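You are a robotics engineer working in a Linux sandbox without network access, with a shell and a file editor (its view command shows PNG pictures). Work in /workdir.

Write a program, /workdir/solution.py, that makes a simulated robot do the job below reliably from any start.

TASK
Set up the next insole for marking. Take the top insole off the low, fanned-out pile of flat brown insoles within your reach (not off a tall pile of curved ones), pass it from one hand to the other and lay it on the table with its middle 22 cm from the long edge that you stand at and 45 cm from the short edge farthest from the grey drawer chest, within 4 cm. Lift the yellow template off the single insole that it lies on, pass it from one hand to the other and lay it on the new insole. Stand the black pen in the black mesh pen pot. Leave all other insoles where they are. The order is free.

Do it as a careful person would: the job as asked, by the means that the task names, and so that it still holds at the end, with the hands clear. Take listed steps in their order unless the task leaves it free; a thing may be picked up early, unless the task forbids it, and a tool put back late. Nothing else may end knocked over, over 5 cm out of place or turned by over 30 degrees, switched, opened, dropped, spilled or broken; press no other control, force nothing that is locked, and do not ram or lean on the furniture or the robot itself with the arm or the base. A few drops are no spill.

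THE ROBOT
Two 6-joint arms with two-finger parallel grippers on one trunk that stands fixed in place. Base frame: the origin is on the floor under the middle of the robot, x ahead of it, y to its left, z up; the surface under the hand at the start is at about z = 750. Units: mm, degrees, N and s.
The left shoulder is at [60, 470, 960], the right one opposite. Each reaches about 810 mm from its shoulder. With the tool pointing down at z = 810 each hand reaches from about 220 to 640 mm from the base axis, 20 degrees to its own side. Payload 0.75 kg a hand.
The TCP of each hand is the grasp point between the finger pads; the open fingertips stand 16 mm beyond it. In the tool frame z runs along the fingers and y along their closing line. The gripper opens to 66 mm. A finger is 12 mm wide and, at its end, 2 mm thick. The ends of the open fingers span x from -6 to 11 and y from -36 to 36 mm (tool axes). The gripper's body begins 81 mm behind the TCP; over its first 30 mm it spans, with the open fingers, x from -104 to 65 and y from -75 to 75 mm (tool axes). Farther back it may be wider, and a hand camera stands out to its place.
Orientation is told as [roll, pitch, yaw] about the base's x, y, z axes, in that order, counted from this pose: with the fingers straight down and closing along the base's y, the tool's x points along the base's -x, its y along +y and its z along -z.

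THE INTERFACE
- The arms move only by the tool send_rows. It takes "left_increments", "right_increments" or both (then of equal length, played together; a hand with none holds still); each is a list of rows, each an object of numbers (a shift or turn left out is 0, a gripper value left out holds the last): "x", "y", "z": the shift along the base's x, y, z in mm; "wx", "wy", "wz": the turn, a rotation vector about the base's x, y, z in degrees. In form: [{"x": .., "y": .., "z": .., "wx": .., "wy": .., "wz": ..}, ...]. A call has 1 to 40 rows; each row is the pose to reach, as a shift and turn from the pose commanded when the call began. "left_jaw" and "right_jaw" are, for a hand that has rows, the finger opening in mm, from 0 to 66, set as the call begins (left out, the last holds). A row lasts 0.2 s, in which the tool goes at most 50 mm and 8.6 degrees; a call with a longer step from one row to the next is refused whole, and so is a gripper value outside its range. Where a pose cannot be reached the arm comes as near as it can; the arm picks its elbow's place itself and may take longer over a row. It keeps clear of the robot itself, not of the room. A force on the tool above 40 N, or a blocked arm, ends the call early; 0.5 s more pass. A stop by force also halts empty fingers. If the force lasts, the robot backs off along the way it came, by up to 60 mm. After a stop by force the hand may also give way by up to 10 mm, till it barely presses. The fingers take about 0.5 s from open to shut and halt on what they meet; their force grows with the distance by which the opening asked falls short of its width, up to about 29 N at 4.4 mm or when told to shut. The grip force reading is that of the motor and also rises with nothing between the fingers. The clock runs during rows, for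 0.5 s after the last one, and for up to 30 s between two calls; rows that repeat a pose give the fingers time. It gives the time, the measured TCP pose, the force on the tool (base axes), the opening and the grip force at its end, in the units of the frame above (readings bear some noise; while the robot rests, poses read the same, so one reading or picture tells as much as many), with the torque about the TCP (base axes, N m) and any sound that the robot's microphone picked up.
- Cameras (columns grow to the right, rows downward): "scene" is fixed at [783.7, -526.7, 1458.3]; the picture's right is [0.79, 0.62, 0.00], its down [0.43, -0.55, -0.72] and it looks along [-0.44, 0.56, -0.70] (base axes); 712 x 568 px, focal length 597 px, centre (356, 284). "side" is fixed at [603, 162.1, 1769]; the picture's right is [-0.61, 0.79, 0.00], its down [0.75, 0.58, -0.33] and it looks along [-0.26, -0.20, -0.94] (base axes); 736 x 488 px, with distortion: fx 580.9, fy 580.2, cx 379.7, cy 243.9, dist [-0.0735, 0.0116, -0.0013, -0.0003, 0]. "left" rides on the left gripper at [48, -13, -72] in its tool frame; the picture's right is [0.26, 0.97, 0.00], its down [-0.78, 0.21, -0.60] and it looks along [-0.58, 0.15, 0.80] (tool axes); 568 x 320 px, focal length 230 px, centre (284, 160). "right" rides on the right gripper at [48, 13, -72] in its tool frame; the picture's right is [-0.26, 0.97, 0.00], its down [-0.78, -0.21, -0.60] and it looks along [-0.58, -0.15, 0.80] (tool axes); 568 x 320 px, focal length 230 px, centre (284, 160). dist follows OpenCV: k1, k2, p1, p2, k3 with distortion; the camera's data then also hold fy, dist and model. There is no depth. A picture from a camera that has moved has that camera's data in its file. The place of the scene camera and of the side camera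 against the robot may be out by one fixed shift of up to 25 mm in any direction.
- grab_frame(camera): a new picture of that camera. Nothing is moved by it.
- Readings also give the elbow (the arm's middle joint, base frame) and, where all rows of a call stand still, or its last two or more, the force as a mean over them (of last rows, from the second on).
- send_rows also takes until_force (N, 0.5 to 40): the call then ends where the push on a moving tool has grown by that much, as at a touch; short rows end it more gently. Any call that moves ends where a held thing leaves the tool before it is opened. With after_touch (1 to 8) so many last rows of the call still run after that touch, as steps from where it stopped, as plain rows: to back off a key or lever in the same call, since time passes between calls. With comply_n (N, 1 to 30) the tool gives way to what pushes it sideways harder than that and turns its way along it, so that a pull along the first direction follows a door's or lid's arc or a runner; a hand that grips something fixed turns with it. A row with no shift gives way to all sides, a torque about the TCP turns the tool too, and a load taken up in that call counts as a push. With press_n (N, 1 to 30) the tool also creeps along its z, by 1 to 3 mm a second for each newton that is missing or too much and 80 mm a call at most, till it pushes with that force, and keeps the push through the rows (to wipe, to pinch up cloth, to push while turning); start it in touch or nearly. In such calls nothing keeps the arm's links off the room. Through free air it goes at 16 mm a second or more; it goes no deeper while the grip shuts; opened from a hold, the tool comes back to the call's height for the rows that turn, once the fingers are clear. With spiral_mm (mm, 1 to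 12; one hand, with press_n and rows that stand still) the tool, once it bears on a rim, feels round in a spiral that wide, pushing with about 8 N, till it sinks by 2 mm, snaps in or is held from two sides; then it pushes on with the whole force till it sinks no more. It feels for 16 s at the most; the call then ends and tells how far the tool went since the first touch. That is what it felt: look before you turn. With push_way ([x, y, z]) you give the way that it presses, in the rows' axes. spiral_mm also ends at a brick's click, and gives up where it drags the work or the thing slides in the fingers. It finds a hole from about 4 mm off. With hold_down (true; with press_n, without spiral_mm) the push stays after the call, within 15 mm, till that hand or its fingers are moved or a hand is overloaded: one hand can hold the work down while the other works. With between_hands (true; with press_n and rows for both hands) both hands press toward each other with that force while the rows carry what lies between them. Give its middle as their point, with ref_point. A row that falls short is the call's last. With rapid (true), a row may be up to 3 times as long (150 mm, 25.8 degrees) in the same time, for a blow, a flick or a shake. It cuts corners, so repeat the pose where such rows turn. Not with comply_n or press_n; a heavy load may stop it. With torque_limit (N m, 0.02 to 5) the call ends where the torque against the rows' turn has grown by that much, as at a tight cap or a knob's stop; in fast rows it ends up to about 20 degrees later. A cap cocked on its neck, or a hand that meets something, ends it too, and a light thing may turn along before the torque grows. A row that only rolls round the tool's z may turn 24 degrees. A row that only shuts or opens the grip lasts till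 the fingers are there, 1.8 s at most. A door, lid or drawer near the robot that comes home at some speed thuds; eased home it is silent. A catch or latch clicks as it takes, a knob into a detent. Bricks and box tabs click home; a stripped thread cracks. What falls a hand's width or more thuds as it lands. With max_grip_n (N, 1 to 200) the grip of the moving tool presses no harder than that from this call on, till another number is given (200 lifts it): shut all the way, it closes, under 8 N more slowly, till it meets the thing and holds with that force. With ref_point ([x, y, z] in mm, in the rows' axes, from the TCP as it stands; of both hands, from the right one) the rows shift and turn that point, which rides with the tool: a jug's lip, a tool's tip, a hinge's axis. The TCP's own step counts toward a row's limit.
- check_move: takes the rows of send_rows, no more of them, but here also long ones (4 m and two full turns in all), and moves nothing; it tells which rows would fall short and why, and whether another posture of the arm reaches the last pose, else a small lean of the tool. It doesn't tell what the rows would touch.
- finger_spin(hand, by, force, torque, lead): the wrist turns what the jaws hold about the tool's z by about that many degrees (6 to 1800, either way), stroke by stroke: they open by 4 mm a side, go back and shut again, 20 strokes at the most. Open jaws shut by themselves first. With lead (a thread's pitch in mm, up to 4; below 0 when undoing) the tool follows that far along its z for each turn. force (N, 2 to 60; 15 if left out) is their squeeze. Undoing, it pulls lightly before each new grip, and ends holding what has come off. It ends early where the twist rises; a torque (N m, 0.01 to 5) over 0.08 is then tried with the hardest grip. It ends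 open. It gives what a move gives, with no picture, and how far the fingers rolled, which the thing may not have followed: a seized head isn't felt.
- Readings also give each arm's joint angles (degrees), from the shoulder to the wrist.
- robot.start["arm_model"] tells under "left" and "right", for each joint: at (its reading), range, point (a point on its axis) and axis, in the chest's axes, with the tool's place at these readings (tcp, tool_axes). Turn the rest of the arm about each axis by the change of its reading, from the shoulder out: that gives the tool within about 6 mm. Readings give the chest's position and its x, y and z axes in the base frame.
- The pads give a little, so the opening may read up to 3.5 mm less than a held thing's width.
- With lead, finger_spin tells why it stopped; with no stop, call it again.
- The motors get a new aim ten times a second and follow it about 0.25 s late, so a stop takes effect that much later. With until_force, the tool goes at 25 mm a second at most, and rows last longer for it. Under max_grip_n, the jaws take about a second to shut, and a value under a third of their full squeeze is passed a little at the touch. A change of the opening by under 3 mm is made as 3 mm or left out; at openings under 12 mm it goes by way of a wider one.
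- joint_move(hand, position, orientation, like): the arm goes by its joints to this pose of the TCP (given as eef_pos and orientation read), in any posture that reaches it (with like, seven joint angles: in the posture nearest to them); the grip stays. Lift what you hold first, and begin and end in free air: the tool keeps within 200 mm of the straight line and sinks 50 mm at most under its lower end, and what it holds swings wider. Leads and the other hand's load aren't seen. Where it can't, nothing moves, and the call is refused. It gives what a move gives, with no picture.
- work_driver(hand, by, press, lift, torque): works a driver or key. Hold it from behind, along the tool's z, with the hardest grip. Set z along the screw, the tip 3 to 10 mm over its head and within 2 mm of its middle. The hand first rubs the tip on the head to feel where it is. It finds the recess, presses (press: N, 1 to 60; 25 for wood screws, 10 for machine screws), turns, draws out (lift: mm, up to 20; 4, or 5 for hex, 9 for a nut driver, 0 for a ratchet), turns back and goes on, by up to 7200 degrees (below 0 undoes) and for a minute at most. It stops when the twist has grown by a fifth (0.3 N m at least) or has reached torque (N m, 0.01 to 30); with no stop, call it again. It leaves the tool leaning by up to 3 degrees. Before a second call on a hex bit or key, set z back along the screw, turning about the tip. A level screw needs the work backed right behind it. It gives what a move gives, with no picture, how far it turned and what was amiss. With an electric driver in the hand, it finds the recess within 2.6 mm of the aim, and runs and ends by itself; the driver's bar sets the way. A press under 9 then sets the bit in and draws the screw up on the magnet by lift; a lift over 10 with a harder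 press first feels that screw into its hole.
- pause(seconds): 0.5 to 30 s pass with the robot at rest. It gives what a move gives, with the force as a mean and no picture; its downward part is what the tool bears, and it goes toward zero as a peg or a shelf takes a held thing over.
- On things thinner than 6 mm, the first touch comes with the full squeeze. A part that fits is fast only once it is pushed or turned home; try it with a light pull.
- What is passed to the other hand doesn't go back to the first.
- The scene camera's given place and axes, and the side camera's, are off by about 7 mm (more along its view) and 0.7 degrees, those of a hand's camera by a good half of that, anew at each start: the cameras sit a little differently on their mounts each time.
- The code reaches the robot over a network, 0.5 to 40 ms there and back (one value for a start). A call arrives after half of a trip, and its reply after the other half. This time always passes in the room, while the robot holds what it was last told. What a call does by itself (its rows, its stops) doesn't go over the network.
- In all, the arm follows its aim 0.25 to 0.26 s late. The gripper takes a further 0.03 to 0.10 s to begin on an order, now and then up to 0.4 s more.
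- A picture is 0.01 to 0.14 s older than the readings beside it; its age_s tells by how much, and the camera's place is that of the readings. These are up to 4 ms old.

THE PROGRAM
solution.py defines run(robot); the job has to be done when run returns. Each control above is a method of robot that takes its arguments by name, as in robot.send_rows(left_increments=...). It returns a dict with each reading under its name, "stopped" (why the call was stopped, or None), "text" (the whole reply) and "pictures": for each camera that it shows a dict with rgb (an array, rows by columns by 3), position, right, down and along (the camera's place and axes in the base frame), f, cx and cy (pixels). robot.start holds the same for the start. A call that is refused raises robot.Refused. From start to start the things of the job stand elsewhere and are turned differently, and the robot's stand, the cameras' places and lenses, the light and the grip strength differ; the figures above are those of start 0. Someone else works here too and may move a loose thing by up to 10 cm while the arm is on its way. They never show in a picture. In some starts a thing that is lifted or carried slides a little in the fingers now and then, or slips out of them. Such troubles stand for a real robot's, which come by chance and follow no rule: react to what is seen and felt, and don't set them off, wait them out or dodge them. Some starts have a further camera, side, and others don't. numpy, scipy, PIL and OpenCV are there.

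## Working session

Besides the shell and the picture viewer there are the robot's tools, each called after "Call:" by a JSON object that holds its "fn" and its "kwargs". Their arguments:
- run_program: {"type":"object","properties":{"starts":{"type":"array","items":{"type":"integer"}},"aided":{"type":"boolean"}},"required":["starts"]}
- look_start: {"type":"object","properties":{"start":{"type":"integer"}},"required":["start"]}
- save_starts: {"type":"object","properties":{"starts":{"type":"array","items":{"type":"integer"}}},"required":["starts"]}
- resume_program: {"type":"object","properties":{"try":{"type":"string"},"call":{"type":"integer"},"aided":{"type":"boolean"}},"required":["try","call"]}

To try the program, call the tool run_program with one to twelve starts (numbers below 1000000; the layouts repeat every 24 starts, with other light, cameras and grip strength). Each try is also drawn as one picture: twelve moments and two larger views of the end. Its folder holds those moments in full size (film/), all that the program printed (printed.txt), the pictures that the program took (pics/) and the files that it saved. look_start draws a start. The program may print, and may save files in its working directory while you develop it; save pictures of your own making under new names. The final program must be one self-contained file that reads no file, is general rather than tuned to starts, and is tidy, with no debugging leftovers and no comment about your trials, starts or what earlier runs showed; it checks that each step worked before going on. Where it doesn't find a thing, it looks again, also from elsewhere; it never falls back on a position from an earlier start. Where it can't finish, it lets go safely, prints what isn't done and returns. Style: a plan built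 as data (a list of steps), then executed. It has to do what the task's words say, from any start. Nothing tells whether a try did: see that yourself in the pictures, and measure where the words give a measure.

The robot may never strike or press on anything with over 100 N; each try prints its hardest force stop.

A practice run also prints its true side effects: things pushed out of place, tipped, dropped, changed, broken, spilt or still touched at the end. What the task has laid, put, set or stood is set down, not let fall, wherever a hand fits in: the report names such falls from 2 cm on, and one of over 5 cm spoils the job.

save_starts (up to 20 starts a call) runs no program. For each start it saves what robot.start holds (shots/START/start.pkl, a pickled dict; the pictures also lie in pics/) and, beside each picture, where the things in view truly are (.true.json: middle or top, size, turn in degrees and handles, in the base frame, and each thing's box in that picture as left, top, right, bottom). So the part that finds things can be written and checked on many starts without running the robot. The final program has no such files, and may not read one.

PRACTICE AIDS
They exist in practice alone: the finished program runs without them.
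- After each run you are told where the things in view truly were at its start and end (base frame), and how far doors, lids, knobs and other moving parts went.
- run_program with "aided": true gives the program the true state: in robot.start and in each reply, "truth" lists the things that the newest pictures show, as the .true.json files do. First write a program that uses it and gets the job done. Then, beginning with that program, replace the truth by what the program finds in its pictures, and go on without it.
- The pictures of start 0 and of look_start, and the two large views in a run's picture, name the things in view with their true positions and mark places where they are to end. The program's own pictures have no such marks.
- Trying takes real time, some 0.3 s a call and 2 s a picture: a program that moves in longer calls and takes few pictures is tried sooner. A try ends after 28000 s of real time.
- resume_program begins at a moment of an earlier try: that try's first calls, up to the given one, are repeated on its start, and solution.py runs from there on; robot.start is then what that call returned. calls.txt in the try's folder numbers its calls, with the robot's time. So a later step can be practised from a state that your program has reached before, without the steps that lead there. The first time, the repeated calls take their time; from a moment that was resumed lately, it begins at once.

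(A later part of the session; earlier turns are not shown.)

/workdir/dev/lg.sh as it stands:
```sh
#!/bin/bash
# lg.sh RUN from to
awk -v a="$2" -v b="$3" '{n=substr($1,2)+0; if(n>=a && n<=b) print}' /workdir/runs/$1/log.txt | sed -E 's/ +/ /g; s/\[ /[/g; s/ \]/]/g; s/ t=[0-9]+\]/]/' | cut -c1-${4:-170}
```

```bash
cd /workdir/dev && ls && wc -l p*.py && ./lg.sh 043_start2411 60 125 220
```

```text
ba.py
ba2.py
ba3.py
build.sh
c1.py
cal.pkl
cal1.py
cal2.py
cal3.py
calib.py
calib2.py
cams.pkl
cams2.pkl
common.py
conv.py
dbg.py
e1.py
e2.py
e3.py
final_031.py
final_040.py
final_042.py
fingers.py
g1.py
g2.py
g3.py
g4.py
g5.py
h1.py
h2.py
h3.py
h4.py
inj.py
inj2.py
j1.pkl
j1.py
j2.pkl
j2.py
j3.py
k1.py
k2.py
k3.py
k4.py
keep034
l1.py
lg.sh
m1.py
m2.py
m3.py
m4.py
mix.py
mkinj.py
old4.txt
old4b.txt
old5.txt
old5b.txt
old5c.txt
old_pen1.txt
p1_geometry.py
p2_picture.py
p3_shape.py
p3b_models.py
p4_arm.py
p5_job.py
pile1.py
pile2.py
pp.pkl
pp1.py
pp2.py
q1.py
q2.py
q3.py
q4.py
r1.py
rt.py
run020.py
shape1.py
shape2.py
shapefit.py
shapes.pkl
shelf.py
show.py
showv.py
sm.py
t1.py
t2.py
t3.py
t4.py
t5.py
v1.py
x0.py
x1.py
x2.py
x3.py
x4.py
x5.py
x6.py
x7.py
xlib.py
z1.py
z2.py
  102 p1_geometry.py
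  141 p2_picture.py
  113 p3_shape.py
   79 p3b_models.py
  223 p4_arm.py
  624 p5_job.py
   21 pile1.py
   31 pile2.py
   17 pp1.py
   31 pp2.py
 1382 total
[60] fit ins pic 60 [508.6 160.5 793.7 -1.4 0.1 -0.6] d [-0. 0.2 -0.4 -0.1 -0.3 -0.] q=0.95
[60] rel [-50.3 -5.7 17.9 7.7 5.5 0.]
[61] l move 8 -> [464.3 154. 819.3 6.3 5.5 -0.6] err [-0.6 0.6 -0.6 0.1 -0. 0.] F [2.9, -2.5, 5.5] op 65.9
[62] fit ins pic 62 [508.3 160.7 793.5 -1.2 -0.1 -0.6] d [-0.3 0.2 -0.2 0.2 -0.2 -0.] q=0.92
[62] rel [-50.5 -5. 10.1 7.4 5.7 0.]
[63] l move 3 -> [465.7 157.2 819. 6.3 5.6 -0.6] err [-0.8 -0.6 -1.3 0.1 0.1 0.3] F [-3.8, 1.3, 4.2] op 65.9
[64] fit ins pic 64 [508.2 160.7 793.4 -1.2 -0.1 -0.6] d [-0.1 -0.1 -0.1 -0. -0.1 -0.] q=0.95
[64] rel [-49.4 -3. 9.1 7.5 5.8 0.3]
[65] l move 3 -> [464.8 156.6 814.8 6.3 5.6 -0.4] err [0.5 0.2 1.1 0. -0. 0.1] F [1.1, -1.5, 4.4] op 65.9
[69] touch_down 10.0 False [465.5 157.4 808. 6.4 5.5 -0.4] steps 2.0/4 6.1/5 8.2/6 10.2/7 10.0/-2
[70] truth ins(510,161,795 y0 t0) tem(415,25,759 y-5 t3) pen(578,-331,825 y-21 t71) pot(556,-324,799 y-87 t0)
[70] fit ins pic 70 [508.3 161.3 793. -1.3 0. -0.7] d [0.1 0.6 -0.3 -0. 0.2 -0.1] q=0.93
[70] rel [-48.4 -2.3 -0.1 7.6 5.4 0.3]
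[71] l jaw 0 -> 50.4 8.3 moved [0.2 -0.3 0.6 0.1 -0.2 0.1]
[72] l move 55 -> [466.1 157.5 864. 6.5 5.2 -0.3] err [1.5 -1.6 -4.3 0. 0.4 -0.3] F [2.8, -3.4, -8.5] op 46.4
[72] == hand_over insole
[73] l move 0 -> [467.6 155.9 859.7 6.5 5.7 -0.6] err [0.4 -0.3 2.3 -0.1 -0.1 -0.1] F [4.7, -1.9, -7.3] op 46.1
[74] l move 123 -> [388.7 61.3 859.3 6.7 6.6 20.4] err [0.8 1.8 -1. 1. -0.5 -0.] F [-14.6, 17.9, -0.8] op 46.1
[75] l move 29 -> [388.7 61.3 828.9 6.7 6.6 20.4] err [-1.5 0.9 -0.2 0.2 -0. 0.1] F [1.0, -2.0, 5.2] op 46.1
[76] truth ins(427,80,815 y21 t2) tem(415,25,759 y-5 t3) pen(578,-331,825 y-21 t71) pot(556,-324,799 y-87 t0)
[76] fit ins pic 76 [425.7 80.2 811.6 0.3 0.2 20.3] d [0.2 -1. -1.9 0.1 0.3 0.2] q=0.83
[76] fit ins pic 76 [425.8 80.2 811.5 0.5 0.3 20.3] d [1.8 -1.2 3.7 2.7 -6.1 -0.8] q=0.82
[76] fit ins pic 76 [422.6 80.8 804.7 -1.6 12.1 21.7] d [0.8 -0.6 2.4 1. -1.4 -0.3] q=0.30
[76] fit ins pic 76 [419.3 81.7 798.5 -3.2 21.2 23.] d [0.6 0.5 2.1 0.6 -0.2 0.1] q=0.24
[76] fit ins pic 76 [428.3 81.6 811.9 1.1 -3. 20.5] d [2.1 1. -7.4 -1. 3.8 1.4] q=0.43
[76] tip 0.3
[77] r move 367 -> [247.2 -50.1 927.2 8.3 -44.3 19.1] err [1.5 -2. -11. -1.4 -0. -0.2] F [0.5, -13.7, 0.4] op 65.9
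[78] r move 83 -> [273.8 22.4 890.1 8.3 -44.3 19.1] err [-0.3 -3.7 -6.8 -0.6 0.1 -0.2] F [-2.9, -15.3, 2.4] op 65.9
[79] truth ins(426,82,812 y21 t3) tem(415,25,759 y-5 t3) pen(578,-331,825 y-21 t71) pot(556,-324,799 y-87 t0)
[79] fit ins pic 79 [429.1 82.6 811.6 1.9 -4.4 18.] d [3.4 2.4 0. 2.4 -4.3 -2.4] q=0.45
[79] TROUBLE the insole is not in the left hand
[79] == recover
[80] r jaw None -> 65.9 0.1 moved [-0.1 0.6 0.7 0.1 -0. -0.1]
[81] r jaw 66 -> 65.9 0.0 moved [0.2 0.1 0. 0.1 0. 0.1]
[82] r move 50 -> [241. 7.3 919.1 7.7 -44.1 19.1] err [-0.9 3.6 2.3 0.1 -0.4 0.3] F [3.0, 17.1, -4.9] op 65.9
[83] r move 60 -> [240.1 10.9 981.4 7.8 -44.5 19.4] err [0.3 1.1 -0.4 -0.1 -0. 0.] F [0.9, 1.5, -9.0] op 65.9
[84] r move 420 -> [320.8 -400.1 1000. 0. -0. 15.] err [-1.4 -1.1 8.1 1.1 0.5 -0.8] F [-11.4, -2.3, -6.5] op 65.9
[85] l jaw None -> 46.1 9.7 moved [-1.3 2.2 -5.4 0.4 0.5 0.1]
[86] l move 0 -> [386.1 64.5 823.8 7.3 6.9 20.6] err [-0.1 0.1 -0.2 -0. 0. -0.] F [-2.8, 2.1, 1.0] op 46.1
[86] == find_goal
[86] goal [566.7 -159.9 750. 0. 0. -0.4]
[86] == check_insole
[86] == find left insole
[86] found insole [424.1 82.7 805.7 0.8 0.6 20.5] cal 0.95
[86] == take insole
[86] == hand_over insole
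[87] l move 10 -> [386. 64.6 833.9 7.3 6.9 20.6] err [2.1 -2.4 2.4 -0.4 -0.3 -0.1] F [6.8, -8.3, -7.4] op 46.1
[88] l move 2 -> [388.3 62.5 838.6 6.5 6.2 20.1] err [-0.7 0.2 -0.4 0.1 0.1 0.2] F [19.6, -23.3, -3.9] op 46.1
[89] l move 8 -> [388.3 62.5 830.6 6.5 6.2 20.1] err [-2.2 0.4 -1.1 0.1 -0.4 -0.3] F [5.6, -5.4, 4.0] op 46.1
[90] truth ins(426,81,814 y21 t3) tem(415,25,759 y-5 t3) pen(578,-331,825 y-21 t71) pot(556,-324,799 y-87 t0)
[90] fit ins pic 90 [424. 80.5 810.4 0.7 2.5 19.8] d [-0.4 0. -2.2 0.2 2.9 0.1] q=0.84
[90] fit ins pic 90 [424.3 80.7 810.3 0.3 2.6 19.9] d [1.4 -0. 3.4 2.2 -3.6 -0.8] q=0.84
[90] fit ins pic 90 [421. 80.6 805.2 -1.9 12.6 20.8] d [0.4 -0.1 3.7 0.5 -0.7 -0.8] q=0.32
[90] fit ins pic 90 [416.4 79.8 803.5 -2.2 20.3 21.2] d [-0.9 -0.5 7.9 1.4 -0.7 -1.4] q=0.28
[90] fit ins pic 90 [425.1 79.2 818.1 2. -7.9 18.6] d [-0.3 -0.9 -0.3 1. -0.6 -0.2] q=0.33
[90] tip 2.8
[91] r move 368 -> [248.6 -47.9 932.7 8.1 -42. 18.7] err [1.4 -2.2 -7.1 -1.3 -0.5 -0.4] F [-0.5, -13.5, 0.5] op 65.9
[92] r move 84 -> [274.9 24.5 895.3 8.1 -42. 18.7] err [-1.4 0.7 -4.1 -0.1 -0.3 0.] F [-2.6, -15.9, 2.3] op 65.9
[93] truth ins(425,81,812 y21 t4) tem(415,25,759 y-5 t3) pen(578,-331,825 y-21 t71) pot(556,-324,799 y-87 t0)
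[93] fit ins pic 93 [425.5 82.1 806.9 2.7 0.7 17.3] d [1.3 1.4 -3.4 2.6 -1.5 -2.7] q=0.41
[93] TROUBLE the insole is not in the left hand
[93] == recover
[94] r jaw None -> 65.9 0.1 moved [0.3 0.2 0.7 0.1 -0. -0.]
[95] r jaw 66 -> 65.9 0.1 moved [0.3 0.2 0.1 0.1 0. -0.]
[96] r move 50 -> [242.4 13.8 928.2 8.1 -42.2 18.7] err [1.2 0.8 2. -0.2 0. 0.3] F [3.1, 17.7, -5.6] op 65.9
[97] r move 60 -> [243.6 14.6 990.3 8.1 -42.1 19.1] err [-0.1 1.3 -1.4 0.1 -0.1 -0.1] F [0.5, -0.6, -8.3] op 65.9
[98] r move 423 -> [320.8 -400.1 1000. 0. -0. 15.] err [0.3 0.8 8.4 1. 0.7 -0.9] F [-9.7, 0.1, -3.9] op 65.9
[99] l jaw None -> 46.1 9.3 moved [-1.1 0.7 -3.7 0.3 0.2 -0.1]
[100] l move 0 -> [384.7 63.8 826.3 6.9 6. 19.8] err [-0. 0. -0.1 -0. 0. -0.] F [-1.2, 2.6, 1.5] op 46.1
[100] == put_aside insole
[101] l move 41 -> [384.7 63.8 867. 6.9 6. 19.8] err [4.1 -4.8 5. -0.4 -0.3 0.2] F [0.0, -0.5, -8.7] op 46.1
[102] l move 126 -> [465.5 159. 870.9 5.4 3. -0.5] err [-1.8 0.9 0.2 -0.6 1.3 -0.1] F [22.0, -16.3, -2.6] op 46.1
[103] l move 40 -> [465.5 159. 830.9 5.4 3. -0.5] err [0.6 1.6 4.5 -0.2 -0.2 -0.2] F [2.9, -1.3, 5.0] op 45.7
[103] == let_go insole 
[104] l move 4 -> [466. 160.6 831.4 5.2 2.7 -0.7] err [-0. -0.6 -0.1 0.1 -0. 0.1] F [3.3, -1.5, 5.8] op 45.7
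[114] touch_down 28.8 True [465.3 155.7 806.7 4.5 1.9 -0.8] steps 4.1/6 7.8/5 12.4/5 15.8/6 19.4/6 22.5/7 24.9/8 26.8/10 29.6/12 31.1/16 28.8/2
[115] l jaw 66 -> 65.9 0.5 moved [0.1 -0.9 0.7 -0.3 -0.1 0.]
[116] l move 50 -> [467.1 151.1 857.2 4.2 1.9 -0.8] err [-0. 1.6 -5.5 0.4 0.3 0.1] F [0.0, 0.8, -8.9] op 65.9
[117] l move 60 -> [467.1 152.7 911.7 4.6 2.1 -0.7] err [2. -2.8 1.4 0.2 -0. 0.1] F [-0.3, 0.7, -7.6] op 65.9
[117] == find_goal
[117] goal [566.7 -159.9 750. 0. 0. -0.4]
[117] == check_insole
[117] == find left insole
[118] l move 67 -> [418. 159.1 955.6 -0. -0. -1.] err [0.6 1.2 2.4 -0. 0.2 -0.1] F [18.1, -13.7, 2.2] op 65.9
[119] truth ins(511,159,796 y1 t0) tem(415,25,759 y-5 t3) pen(578,-331,825 y-21 t71) pot(556,-324,799 y-87 t0)
[119] fit ins pic 119 [509.1 156.7 795.4 -1.2 0.4 0.1] d [0.6 -0.8 5.8 0.9 1.4 1.] q=0.98
[119] fit ins pic 119 [509.5 156.7 795.4 -0.8 0.5 0.1] d [-5.9 0.3 5.4 -0.8 0.5 0.1] q=0.98
[119] fit ins pic 119 [509.5 156.7 795.2 -0.9 0.5 0.1] d [-29.9 4.3 25.2 -0.9 0.5 0.1] q=0.98
[119] fit ins pic 119 [509.4 156.7 795.5 -0.8 0.6 0.] d [18. -3.7 -14.5 -0.8 0.6 0.] q=0.98
[119] fit ins pic 119 [511. 164.9 792.5 -1.8 3.8 177.1] d [2.4 7.4 2.9 -0.3 -0.2 -1.9] q=0.34
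[119] fit ins pic 119 [512.6 158.8 792.3 -0.9 0.4 179.9] d [-2.8 2.4 2.3 -0.3 -0.6 -0.1] q=0.35
[119] trim [0. 0. 0. 1.2 -0.4 -0.] left [-0.5 -2. -0.2 0.8 -0.3 -0.1] skew [1.7 -0.4 0.7 -5. -0.9 5.]
[119] found insole [509.6 158.8 795.6 -0.8 0.3 0.1] cal 0.95
[119] == take insole
[120] l move 103 -> [465.8 152.1 866.4 6.7 5.3 0.4] err [-2.1 -0. -2.8 -0.1 -0.1 0.2] F [-20.5, 14.0, -1.2] op 65.9
[121] fit ins pic 121 [509.9 158.9 794.4 -0.7 0.3 0.2] d [0.2 0.1 -1.2 0.1 0. 0.] q=0.97
[121] rel [-52.2 -5.4 53.7 7.3 4.8 0.4]
[122] l move 27 -> [466. 151.7 837.2 6.8 5.3 0.5] err [-0.7 0.4 0.7 0.1 -0.2 -0.] F [1.8, -2.6, 5.1] op 65.9
[123] fit ins pic 123 [509.6 159.2 794.4 -0.4 0. 0.2] d [-0.2 0.4 -0. 0.2 -0.3 0.] q=0.96
[123] rel [-50.3 -5.1 28.5 7.3 5.1 0.2]
[124] l move 11 -> [465.3 152.3 826.9 6.8 5.1 0.4] err [-0.3 0.2 0.2 0. 0. -0.1] F [2.9, -2.2, 5.3] op 65.9
[125] fit ins pic 125 [509.5 159.3 793.8 -0.6 -0.1 0.1] d [-0.1 0. -0.6 -0.2 -0.1 -0.] q=0.95
[125] rel [-50.4 -4.7 18.1 7.5 5.2 0.2]
```

```bash
cd /workdir/dev && cat p5_job.py
```

```text
# ---------------------------------------------------------------- the job

TABLE = 750.0
MARKING_PLACE = (220.0, -450.0, 0.0)
SHELF_FRONT, SHELF_TOP = 180.0, 833.0
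SAFE_HEIGHT = TABLE + 165
ANY = 999.0


def grip(x, y, z, lean=0.0, roll=0.0):
    """The tool's pose in a thing's frame: fingertips at this point, pointing forward by lean and aside by roll."""
    return shifted(x, y, z) @ turned(x=roll) @ turned(y=-lean) @ DOWN @ shifted(*-TIP)


def box(*spans):
    axes = [np.linspace(low, high, int((high - low) / 30) + 2) for low, high in spans]
    return np.stack(np.meshgrid(*axes), -1).reshape(-1, 3)


GRIPPER_BODY = np.vstack([box((-20, 20), (-45, 45), (-60, -30)), box((-30, 26), (-78, 78), (-100, -68)),
                          box((45, 67), (-24, 24), (-95, -73)), box((-108, -55), (-22, 22), (-140, -92)),
                          box((-40, 40), (-40, 40), (-220, -100))])


def choose(options, room_of, purpose):
    """The first option that leaves room enough, or else the one that comes nearest to it."""
    best, most = None, -22
    for option in options:
        room = room_of(option)
        if room >= 0:
            return option
        if room > most:
            best, most = option, room
    if best is None:
        raise Trouble(f"there is no way to {purpose}")
    return best


# Where the fingertips go in a piece's frame, how deep they may and how deep they must get, and the hand's leans.
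Pinch = namedtuple("Pinch", "x y lowest highest leans roll", defaults=[0])


@dataclass(eq=False)
class Thing:
    """A thing of the job: how to look for it and to hold it, and what is known of it."""
    name: str
    outline: Outline
    heights: tuple              # at which it may lie, the likeliest first
    reach: float                # from the shoulder, within which it is looked for
    view: np.ndarray            # the tool's pose, in its frame, for a good look
    enough: float               # the share of its outline that proves it found
    plumb: float = ANY          # how nearly level it lies
    width: float = 0.0          # where the fingers take it
    forces: tuple = (200, 200)  # the most that they may press it with: picking it up, and taking it over
    held: tuple = ()            # the least and the most that the fingers open when they have it
    pinches: tuple = ()         # how it is picked up before it has changed hands, and after
    heel: tuple = ()            # where it is taken from the other hand
    frame: np.ndarray = None
    origin: np.ndarray = None
    in_hand: np.ndarray = None
    holder: Arm = None
    mishaps: int = 0            # since it was last gripped
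    passed: bool = False
    set_down: bool = False
    placed: bool = False

    def fit(self, picture, guess, shift=6.0, turn=1.5):
        squash = np.clip(self.holder.opening / self.width, 0.5, 1) if self.holder and self.outline is INSOLE else 1
        return self.outline.scaled((squash ** -0.11, squash, 1)).fit(picture, guess, shift, turn)

    def guesses(self, outline, picture, lead, radius):
        matches = [match for height in self.heights
                   for match in outline.search(picture, np.r_[lead[:2, 3], height], radius, 2)]
        return [frame for frame, _ in sorted(matches, key=lambda match: -match[1])[:3]]

    def best_match(self, picture, lead):
        """The pose near a lead at which the outline fits a picture best, and how well.

        An insole that lies askew on its pile hardly stands out by its colour, but it does by its light band."""
        guesses = [lead] + self.guesses(self.outline, picture, lead, 140)
        if self.width:
            guesses += [guess @ turned(z=180) for guess in guesses[:2]]
        matches = [self.fit(picture, guess, 15, 4) for guess in guesses]
        if self.outline is INSOLE and max(share for _, share in matches) < 0.85:
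            matches += [self.fit(picture, guess, 15, 4) for guess in self.guesses(INSOLE_BAND, picture, lead, 100)]
        return max(matches, key=lambda match: match[1])


class Job:
    def __init__(self, robot):
        self.robot = robot
        self.left, self.right = Arm(robot, "left"), Arm(robot, "right")
        self.insole = Thing("insole", INSOLE, (790, 770, 810, 752), 640, grip(-95, 0, 150), 0.78, plumb=1.0,
                            width=61.5, forces=(12, 18), held=(28, 56), heel=(-98, -1, -3),
                            pinches=(Pinch(-50, -2.5, 3, 6.3, [-5], 7.5),
                                     Pinch(-50, -2.5, 1, 7, [28, 36, 45, 15], 7.5)))
        self.template = Thing("template", TEMPLATE, (752, 772), 640, grip(-90, 0, 150), 0.7,
                              width=35, held=(25, 44), heel=(-89, 1, 1),
                              pinches=(Pinch(-22, 2.7, 3, 9, [-5]), Pinch(-22, 2.7, 3, 13, [45, 32, 20, 10])))
        self.pen = Thing("pen", PEN, (750,), 700, grip(-85, 0, 150), 0.72, width=10, held=(4, 14))
        self.pot = Thing("pen pot", POT, (750,), 850, grip(-25, 0, 220), 0.5, plumb=1.2)
        self.corner = Thing("table's corner", CORNER, (750,), 640, grip(-10, -80, 170), 0.6, plumb=1.2)
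        self.loose = self.pen, self.insole, self.template
        self.goal, self.pot_top = None, TABLE + POT_HEIGHT

    # ------------------------------------------------------------ choosing ways

    def pot_gap(self, points):
        if self.pot.frame is None:
            return np.inf
        beside = length(points[:, :2] - self.pot.frame[:2, 3]) - POT_RADIUS
        return np.maximum(beside, points[:, 2] - self.pot_top).min()

    def clearance(self, frame):
        """How far the gripper's body is from the table, the robot's shelf and the pen pot."""
        x, _, z = (points := apply(frame, GRIPPER_BODY)).T
        return min(z.min() - TABLE, np.maximum(x - SHELF_FRONT, z - SHELF_TOP).min(), self.pot_gap(points))

    def room(self, arm, path):
        """The least room, in mm or degrees, that the arm has to spare on a way through these poses."""
        frames = path[:1]
        for start, end in zip(path, path[1:]):
            way = difference(start, end)
            count = int(max(length(way[:3]) / 30, length(way[3:]) / 12)) + 1
            frames += [moved(start, way * k / count) for k in range(1, count + 1)]
        if np.abs(np.diff([arm.angles(frame) for frame in frames], axis=0)).max(initial=0) > 90:
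            return -ANY
        return min(min(arm.ease(frame), 2 * (self.clearance(frame) - 12)) for frame in frames)

    def room_for(self, thing, spot, gap=25):
        """The room that there is to lay a held thing on a spot, leaving this gap to the pen pot."""
        return min(self.room(thing.holder, [raised(spot, 4) @ inverse(thing.in_hand)]),
                   self.pot_gap(apply(spot, thing.outline.points)) - gap)

    def travel(self, arm, target, jaw=None):
        """Goes to a pose in free air, by a detour if the straight way is tight."""
        start = arm.pose
        ample = min(self.room(arm, [start]), self.room(arm, [target]), 0) - 6
        detours = ([], [raised(start, 60)], [raised(start, 60), raised(target, 60)], [arm.home])
        for stop in max(detours, key=lambda stops: min(self.room(arm, [start, *stops, target]), ample)):
            arm.move(stop)
        arm.move(target, jaw=jaw)

    def park(self, arm):
        if not arm.is_at(arm.home, 25):
            self.travel(arm, arm.home)

    # ------------------------------------------------------------ finding things

    def check_camera(self, arm):
        """Shows the hand's camera its fingers against the table, till it is known how the camera sits."""
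        for azimuth, radius in ((-45, 480), (-30, 520), (-60, 480), (-15, 450)):
            if arm.mount_share < 0.8:
                self.travel(arm, level(arm.shoulder, azimuth * arm.side) @ shifted(radius) @ DOWN, jaw=66)
                arm.look()
        if arm.mount_share < 0.65:
            raise Trouble(f"the {arm.name} camera does not show both fingers")

    def fixed_picture(self, name):
        return Picture(self.robot.grab_frame(camera=name)["pictures"][name])

    def leads(self, arm, thing):
        """Places to look for a thing: where it was last seen, where the fixed cameras show it, then all in reach."""
        if thing.frame is not None:
            yield thing.frame
        self.park(arm)
        pictures = [self.fixed_picture(name) for name in ("side", "scene") if name in self.robot.start["pictures"]]
        heights = thing.heights[:1] if thing.origin is None else thing.heights
        found = [match for picture in pictures for height in heights
                 for match in thing.outline.search(picture, np.r_[arm.shoulder[:2], height], thing.reach, 3)]
        seen = []
        for frame, _ in sorted(found, key=lambda match: -match[1]):
            if len(seen) < 5 and all(apart(frame, other) > 50 for other in seen):
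                seen.append(frame)
                yield frame
        for radius, azimuth in itertools.product((400, 600), (-55, -30, -5)):
            yield level(np.r_[arm.shoulder[:2], TABLE], azimuth * arm.side) @ shifted(radius)

    def vantage(self, arm, thing, frame):
        """A pose from which the hand's camera shows a thing well."""
        x, y = frame[:2, 3] - arm.shoulder[:2]
        azimuth = np.degrees(np.arctan2(y, x))
        along = wrapped(2 * (heading(frame) - azimuth)) / 2
        twist = wrapped(heading(arm.pose @ DOWN) - azimuth) if thing is self.pot else along
        views = (level(frame[:3, 3], azimuth) @ turned(y=-lean) @ turned(z=turn) @ thing.view
                 for turn in (twist, 0) for lean in range(0, 51, 10))
        return choose((raised(view, max(0, SAFE_HEIGHT - view[2, 3])) for view in views),
                      lambda view: self.room(arm, [view]), f"look at the {thing.name}")

    def note(self, arm, thing, seen):
        """Takes a sight of a thing for its pose; one that lies level also tells how the hand is tilted."""
        thing.frame = arm.trim(seen, levelled(seen), (ANY, ANY, ANY, thing.plumb, thing.plumb, ANY))

    def find(self, arm, thing):
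        """Looks at one lead after another, till a close look shows the thing."""
        if thing.holder:
            return
        self.park(self.left if arm is self.right else self.right)
        for lead in self.leads(arm, thing):
            for _ in range(3):
                try:
                    view = self.vantage(arm, thing, lead)
                except Trouble:
                    break
                self.travel(arm, view)
                frame, share = thing.best_match(arm.look(), lead)
                if share < 0.65 * thing.enough:
                    break
                if share > thing.enough and apart(frame, lead) < 45:
                    return self.note(arm, thing, frame)
                lead = frame
        raise Trouble(f"the {thing.name} is not to be seen")

    def track(self, arm, thing, shift=6.0, turn=1.5):
        """Takes a new look at a thing that should be where it was last seen; gives the fingertips in its frame."""
        frame, share = thing.fit(arm.look(), thing.frame, shift, turn)
        if share < 0.3:
            raise Trouble(f"the {thing.name} is not where it was")
        thing.frame = frame
        return inverse(frame) @ arm.pose @ shifted(*TIP)

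    def approach(self, arm, thing, relative, within, pace=30.0, turn=1.5):
        """Brings the hand to a pose in a thing's frame, by looking and correcting."""
        for _ in range(4):
            arm.move(thing.frame @ relative, pace)
            tips = self.track(arm, thing, 6, turn)
            if arm.is_at(thing.frame @ relative, within):
                break
        return tips

    def find_goal(self):
        """Measures the marking place off from the table's near corner on the left, along the table's edges."""
        if self.goal is not None:
            return
        arm, corner = self.left, self.corner
        self.park(self.right)
        self.check_camera(arm)
        self.find(arm, corner)
        overview = self.fixed_picture("scene")
        for guess, _ in CORNER.search(overview, np.r_[corner.frame[:2, 3], TABLE], 70, 1):
            edges, share = CORNER.refined(overview, guess, guess, (10, 10, 1, 0.2, 0.2, 4), (6, 4, 3, 2, 2))
            if share > 0.45:
                true = level(corner.frame[:3, 3], heading(edges))
                corner.frame = arm.trim(corner.frame, true, (ANY, ANY, ANY, ANY, ANY, 0.5))
        eye = (arm.pose @ arm.mount)[:3, 3]
        ray = corner.frame[:3, 3] - eye
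        self.goal = level(eye + ray * (TABLE - eye[2]) / ray[2], heading(corner.frame)) @ shifted(*MARKING_PLACE)

    # ------------------------------------------------------------ holding things

    def shut_on(self, arm, thing):
        arm.set_jaw(0, max_grip_n=thing.forces[thing.holder is not None])
        if not thing.held[0] < arm.opening < thing.held[1]:
            raise Trouble(f"the {arm.name} hand has not got the {thing.name} alone")
        thing.holder, thing.in_hand = arm, inverse(arm.pose) @ thing.frame
        thing.mishaps, thing.set_down = 0, False
        if thing.origin is None:
            thing.origin = thing.frame

    def check_hold(self, thing):
        if thing.holder.opening < 0.3 * thing.width:
            raise Trouble(f"the {thing.name} has slipped out")
        thing.frame = thing.holder.pose @ thing.in_hand

    def carry(self, thing, target, pace=30.0):
        thing.holder.move(target @ inverse(thing.in_hand), pace)
        self.check_hold(thing)

    def bring(self, thing, spot, height):
        """Lifts a held thing to a height over a spot first, then takes it there; over the pot if that is in the way."""
        start, end = raised(thing.frame, spot[2, 3] + height - thing.frame[2, 3]), raised(spot, height)
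        way = [moved(start, difference(start, end) * k / 20) for k in range(21)]
        blocked = [k for k, frame in enumerate(way) if self.pot_gap(apply(frame, thing.outline.points)) < 12]
        rise = self.pot_top + 25 - end[2, 3] if blocked else 0
        self.carry(thing, raised(thing.frame, max(0, end[2, 3] + rise - 5 - thing.frame[2, 3])), 15)
        for stop in [raised(way[min(k + 2, 20)], rise) for k in blocked[-1:]] + [end]:
            self.travel(thing.holder, stop @ inverse(thing.in_hand))
            self.check_hold(thing)

    def regard(self, piece):
        """Looks how a held piece sits in the fingers, and tells by how much its toe has tipped down.

        The hand is not to make up for much tipping: what the piece is set on levels it again."""
        arm = piece.holder
        picture = arm.look()
        hinge, expected = arm.pose @ shifted(*TIP) @ shifted(z=-7), arm.pose @ piece.in_hand

        def tipped(frame, angle):
            return hinge @ turned(y=angle) @ inverse(hinge) @ frame

        seen, share = max((piece.fit(picture, tipped(expected, angle), 5, 3) for angle in (0, 7, 14, 22, -7)),
                          key=lambda match: match[1])
        tip = difference(expected, seen)[3:] @ hinge[:3, 1]
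< truncated lines 296-335 >
...en.frame = levelled(pen.frame)
        holds = [turned(z=end) @ grip(-52, 0, 0, lean) for end in (0, 180) for lean in (15, 25, 5, -5)]
        hold = choose(holds, lambda hold: min(self.room(arm, [raised(pen.frame @ hold, 120), pen.frame @ hold]),
                                              max(map(self.room_in_pot, self.stances(hold)))), "take the pen")
        self.travel(arm, raised(pen.frame @ hold, 120))
        self.track(arm, pen, 6, 0.5)
        self.approach(arm, pen, raised(hold, 45), 6, turn=0.5)
        arm.move(pen.frame @ raised(hold, 14), 10, jaw=36)
        self.track(arm, pen, (3, 3, 3), 0.5)
        arm.move(pen.frame @ raised(hold, 6), 5)
        arm.touch_down(20)
        self.shut_on(arm, pen)
        self.carry(pen, raised(pen.frame, 25), 8)
        self.carry(pen, raised(pen.frame, 130))

    def poise_pen(self):
        """Sights the pot and brings the pen over it; gives the pose to go down to, and whether the pot shows."""
        arm, pen, pot = self.right, self.pen, self.pot
        stance = choose(self.stances(inverse(pen.in_hand)), self.room_in_pot, "reach into the pot")
        views = [raised(stance, 100) @ shifted(z=-back) @ turned(y=-pitch) for back in (140, 105) for pitch in (25, 15)]
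        self.travel(arm, choose(views, lambda view: self.room(arm, [view]), "look at the pen pot"))
        self.check_hold(pen)
        expected, (seen, share) = pot.frame, pot.best_match(arm.look(), pot.frame)
        if share < 0.4 or apart(seen, expected) > 40:
            raise Trouble("the pen pot is not where it was")
        self.note(arm, pot, seen)
        stance = shifted(*pot.frame[:2, 3] - expected[:2, 3]) @ stance
        entry = shifted(*-12 * unit(stance[:2, 2])) @ raised(stance, 120)
        arm.move(raised(entry, 15))
        arm.settle(entry, 4, 10)
        self.check_hold(pen)
        seen, share = pot.fit(arm.look(), pot.frame)
        return stance, share > 0.25 and apart(seen, pot.frame) < 15

    def stand_pen(self):
        """The fingers may hide the pot from above; then a second sight of it in the same place has to do."""
        stance, shown = self.poise_pen()
        if not shown:
            stance, _ = self.poise_pen()
        self.carry(self.pen, raised(stance, 14) @ self.pen.in_hand, 10)
        self.let_go(self.pen, 36)
        self.pot_top = TABLE + PEN_LENGTH + 30

    def check_pot(self):
        """Finds the pot and, once the pen has been moved, looks for the pen in it; if need be from another side."""
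        arm, pen, pot = self.right, self.pen, self.pot
        self.find(arm, pot)
        if pen.holder or pen.origin is None:
            return
        around = [arm.pose @ inverse(pot.view) @ turned(z=turn) @ pot.view for turn in (-120, 120, -80, 80)]
        for view in (arm.pose, max(around, key=lambda view: min(self.room(arm, [arm.pose, view]), -5))):
            arm.settle(view, 10)
            picture = arm.look()
            pen.placed = pen_in_pot(picture, pot.fit(picture, pot.frame)[0]) > 0.2
            if pen.placed:
                break
        self.pot_top = TABLE + (PEN_LENGTH + 30 if pen.placed else POT_HEIGHT)

    # ------------------------------------------------------------ the insole and the template

    def hand_for(self, piece):
        return self.right if piece.passed else self.left

    def find_piece(self, piece):
        self.find(self.hand_for(piece), piece)

    def line_up(self, arm, piece, y):
        """Brings the fingertips to y in a piece's frame; by the shoulder's swing if it can, which sticks the least."""
        across = piece.frame[:3, 1]
        swing = unit(np.cross((0, 0, 1), arm.wrist(arm.pose)))
        way = swing / (swing @ across) if abs(swing @ across) > 0.5 else across
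        for _ in range(4):
            tips = self.track(arm, piece)
            if abs(y - tips[1, 3]) < 0.9:
                break
            arm.move(shifted(*way * (y - tips[1, 3])) @ arm.pose, 5)
        return inverse(piece.frame) @ arm.pose @ shifted(*TIP)

    def take(self, piece):
        """Pinches a piece by its edges. Where the fingers barely span it, one goes down first and leads the other."""
        if piece.holder:
            return
        arm, (x, y, lowest, highest, leans, roll) = self.hand_for(piece), piece.pinches[piece.passed]
        places = [piece.frame, self.goal] if piece.passed else [piece.frame]
        lean = choose(leans, lambda lean: min(self.room(arm, [place @ grip(x, y, 6, lean)]) for place in places),
                      f"take the {piece.name}")
        aside = y - 0.4 * roll
        self.travel(arm, piece.frame @ grip(x, aside, 55, lean, roll), jaw=min(66, piece.width + 16))
        self.track(arm, piece)
        tips = self.approach(arm, piece, grip(x, aside, 27, lean, roll), 5)
        for height, across in ((17, aside), (10 + 0.1 * max(lean, 0), y)):
            arm.move(raised(arm.pose, height - tips[2, 3]), 5)
            tips = self.line_up(arm, piece, across)
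        if roll and piece.frame[2, 3] < TABLE + 15:
            arm.move(piece.frame @ grip(x, y, 5, lean), 5)
            tips = self.track(arm, piece)
        ends = [(0, side * arm.opening / 2, 0) for side in (-1, 1)]
        for _ in range(2):
            arm.touch_down(apply(tips, ends)[:, 2].max() - lowest, 3)
            tips = self.track(arm, piece)
            if apply(tips, ends)[:, 2].max() < highest:
                break
        else:
            raise Trouble(f"a finger stands on the {piece.name}")
        self.shut_on(arm, piece)
        self.carry(piece, raised(piece.frame, 55), 8)

    def present(self, piece, hold):
        """Holds a piece out for the other hand. If it has tipped in the fingers, its toe is dabbed on the table."""
        giver, taker, height = self.left, self.right, TABLE + 63
        forward = max(self.goal[0, 3] - 140, SHELF_FRONT + 240)
        spots = [level((forward, self.goal[1, 3] + aside, height), yaw)
                 for aside in range(75, 300, 15) for yaw in (20, 10)]
        spot = choose(spots, lambda spot: min(self.room(giver, [spot @ inverse(piece.in_hand)]) - 8,
                                              self.room(taker, [spot @ hold @ shifted(z=-80), spot @ hold])),
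                      f"pass the {piece.name}")
        self.bring(piece, spot, max(8, piece.frame[2, 3] - height))
        for _ in range(3):
            giver.settle(spot @ inverse(piece.in_hand), 4)
            self.check_hold(piece)
            if self.regard(piece) < 5.5:
                return
            self.carry(piece, raised(spot, TABLE + 15 - height) @ turned(y=7.5), 8)
            self.carry(piece, spot, 8)
        raise Trouble(f"the {piece.name} hangs askew in the left hand")

    def hand_over(self, piece):
        if piece.passed:
            return
        giver, taker, hold = self.left, self.right, grip(*piece.heel, 45)
        self.present(piece, hold)
        taker.move(shifted(-20, -70, 40) @ piece.frame @ hold @ shifted(z=-90), jaw=66)
        taker.move(raised(piece.frame @ hold @ shifted(z=-80), 10))
        seen, share = piece.fit(taker.look(), piece.frame, 12, 3)
        if share < 0.45:
            raise Trouble(f"the {piece.name} is not in the left hand")
        piece.frame = taker.trim(seen, piece.frame, (10, 8, 6, 2.5, 2.5, 3))
        if piece is self.insole:
            # Squeezed, it seems to hang lower on its left than it does; the hand is not to copy that.
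            hold = grip(*piece.heel, 45, roll=max(0, -1.5 - np.degrees(piece.frame[2, 1])))
        self.approach(taker, piece, hold @ shifted(z=-28), 6, turn=0.7)
        self.approach(taker, piece, hold, 5, 8, turn=0.2)
        self.shut_on(taker, piece)
        piece.passed = True
        giver.set_jaw(66)
        giver.move(shifted(5, 0, 25) @ giver.pose, 6)
        giver.move(shifted(10, 60, 80) @ giver.pose)
        self.park(giver)

    def hover(self, piece, spots):
        """Brings a piece over the first of these spots that there is room on, with its toe clear; gives that spot."""
        height = 50 + 3.5 * max(self.regard(piece) - 3, 0)
        spot = choose(spots, lambda spot: self.room_for(piece, spot), f"lay the {piece.name} down")
        self.bring(piece, spot, height)
        return spot

    def lower(self, piece, spot):
        self.carry(piece, raised(spot, 25), 10)
        self.regard(piece)
        self.carry(piece, raised(spot, 12), 6)
        self.let_go(piece, 32)

    def lay_insole(self):
        spots = [self.goal @ level((x, y, 0), yaw) for x, y in ((4, 2), (4, 15), (-8, 2))
                 for yaw in (5, 12, -5, 20, -15, 30, -30, 45, 60, 75)]
        self.lower(self.insole, self.hover(self.insole, spots))

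    def lay_template(self):
        """Held by its heel, the template leaves the insole in view for a last look; held elsewhere, it hides it."""
        insole, template = self.insole, self.template
        spot = self.hover(template, [raised(levelled(insole.frame), 5)])
        if inverse(template.in_hand)[0, 3] < -65:
            seen, share = insole.fit(self.right.look(), insole.frame, 10, 2)
            insole.placed = share > 0.4 and apart(seen, insole.frame) < 25
            if not insole.placed:
                raise Trouble("the insole is not where it was laid")
            spot = level(np.r_[seen[:2, 3], spot[2, 3]], heading(seen))
        self.lower(template, spot)

    def check_insole(self):
        insole = self.insole
        self.find_piece(insole)
        insole.placed = insole.set_down and apart(insole.frame, self.goal) < 25

    def check_template(self):
        """Looks for the insole round the template's edges, and whether both are on the marking place."""
        insole, template = self.insole, self.template
        self.find(self.right, template)
        seen, share = insole.fit(self.right.look(), raised(template.frame, -3), 8, 3)
        covered = share > 0.4 and apart(seen, template.frame) < 18
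        insole.placed = template.placed = covered and apart(seen, self.goal) < 30
        if not covered:
            raise Trouble("the template does not lie squarely on the insole")
        insole.frame = seen
        if not insole.placed:
            raise Trouble("the insole has been moved, with the template on it")

    # ------------------------------------------------------------ after trouble

    def recover(self):
        """Notes what has been lost, lifts what is still held, and takes each empty hand out of the way."""
        for arm in (self.right, self.left):
            with contextlib.suppress(Trouble, self.robot.Refused):
                arm.ease_off()
                arm.set_jaw(None)
                thing = next((thing for thing in self.loose if thing.holder is arm), None)
                if thing and arm.opening > 0.3 * thing.width:
                    thing.mishaps += 1
                    lowest = apply(arm.pose @ thing.in_hand, thing.outline.points)[:, 2].min()
                    clear = TABLE + (POT_HEIGHT + 30 if thing is self.pen else 50)
                    self.carry(thing, raised(arm.pose @ thing.in_hand, max(0, clear - lowest)), 10)
                    continue
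                if thing:
                    below = levelled(arm.pose @ thing.in_hand)
                    thing.frame, thing.holder = raised(below, TABLE - below[2, 3]), None
                arm.set_jaw(66)
                if arm.pose[2, 3] < SAFE_HEIGHT - 20:
                    self.withdraw(arm)
                self.park(arm)

    def put_aside(self, thing):
        """Sets a held thing down: where it came from if it has not changed hands, or else well off to the right."""
        anchor = self.goal if thing.passed else level(thing.origin[:3, 3], 0)
        spare = [anchor @ level((x, y, 0), yaw) for y in range(-240, -451, -70) for x in (-70, 0, 70, 140)
                 for yaw in (0, -25, 25)]
        spots = [thing.origin] * (not thing.passed) + spare * (thing.holder is self.right)
        spot = choose(spots, lambda spot: self.room_for(thing, spot, 75), f"put the {thing.name} down")
        self.bring(thing, spot, 60)
        self.carry(thing, raised(spot, 20), 10)
        self.let_go(thing, 45)

    def free_hands(self, wanted=None):
        """Sets down what is held, but for the wanted thing until it has given trouble twice."""
        for thing in self.loose:
            if thing.holder and (thing is not wanted or thing.mishaps > 1):
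                self.put_aside(thing)

    def uncover_insole(self):
        """Takes the template away if it has been laid on or near the marking place."""
        template = self.template
        if template.passed and not template.holder and apart(template.frame, self.goal) < 180:
            self.find_piece(template)
            self.take(template)


# ---------------------------------------------------------------- the plan

Part = namedtuple("Part", "aim thing needs steps")
ATTEMPTS = 6


def make_plan(job):
    """The parts of the job, each with its steps. When a part is repeated, a step that is done already does nothing."""
    left, right, pen, insole, template = job.left, job.right, job.pen, job.insole, job.template
    return [
        Part("stand the pen in the pot", pen, [], [
            (job.free_hands, pen), (job.park, left), (job.check_camera, right), (job.check_pot,),
            (job.find, right, pen), (job.take_pen,), (job.stand_pen,), (job.check_pot,)]),
        Part("lay the insole on the marking place", insole, [], [
            (job.uncover_insole,), (job.free_hands, insole), (job.find_goal,), (job.check_insole,),
            (job.take, insole), (job.hand_over, insole), (job.lay_insole,), (job.check_insole,)]),
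        Part("lay the template on the insole", template, [insole], [
            (job.free_hands, template), (job.find_piece, template), (job.take, template),
            (job.hand_over, template), (job.lay_template,), (job.check_pot,), (job.check_template,)])]


def run(robot):
    """Works at the first part that is not seen to hold, again and again; a later check may reopen an earlier part."""
    job = Job(robot)
    plan, attempts = make_plan(job), Counter()

    def is_due(part):
        return not part.thing.placed and attempts[part.aim] < ATTEMPTS and all(thing.placed for thing in part.needs)

    while part := next(filter(is_due, plan), None):
        attempts[part.aim] += 1
        try:
            for action, *arguments in part.steps:
                if not part.thing.placed:
                    action(*arguments)
        except (Trouble, robot.Refused) as trouble:
            print(f"Trying to {part.aim}: {trouble}")
            job.recover()
    undone = [part.aim for part in plan if not part.thing.placed]
    for _ in range(3):
        if any(thing.holder for thing in job.loose):
            with contextlib.suppress(Trouble, robot.Refused):
                job.free_hands()
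            job.recover()
    print("Not done: " + "; ".join(undone) if undone else "All done.")
```

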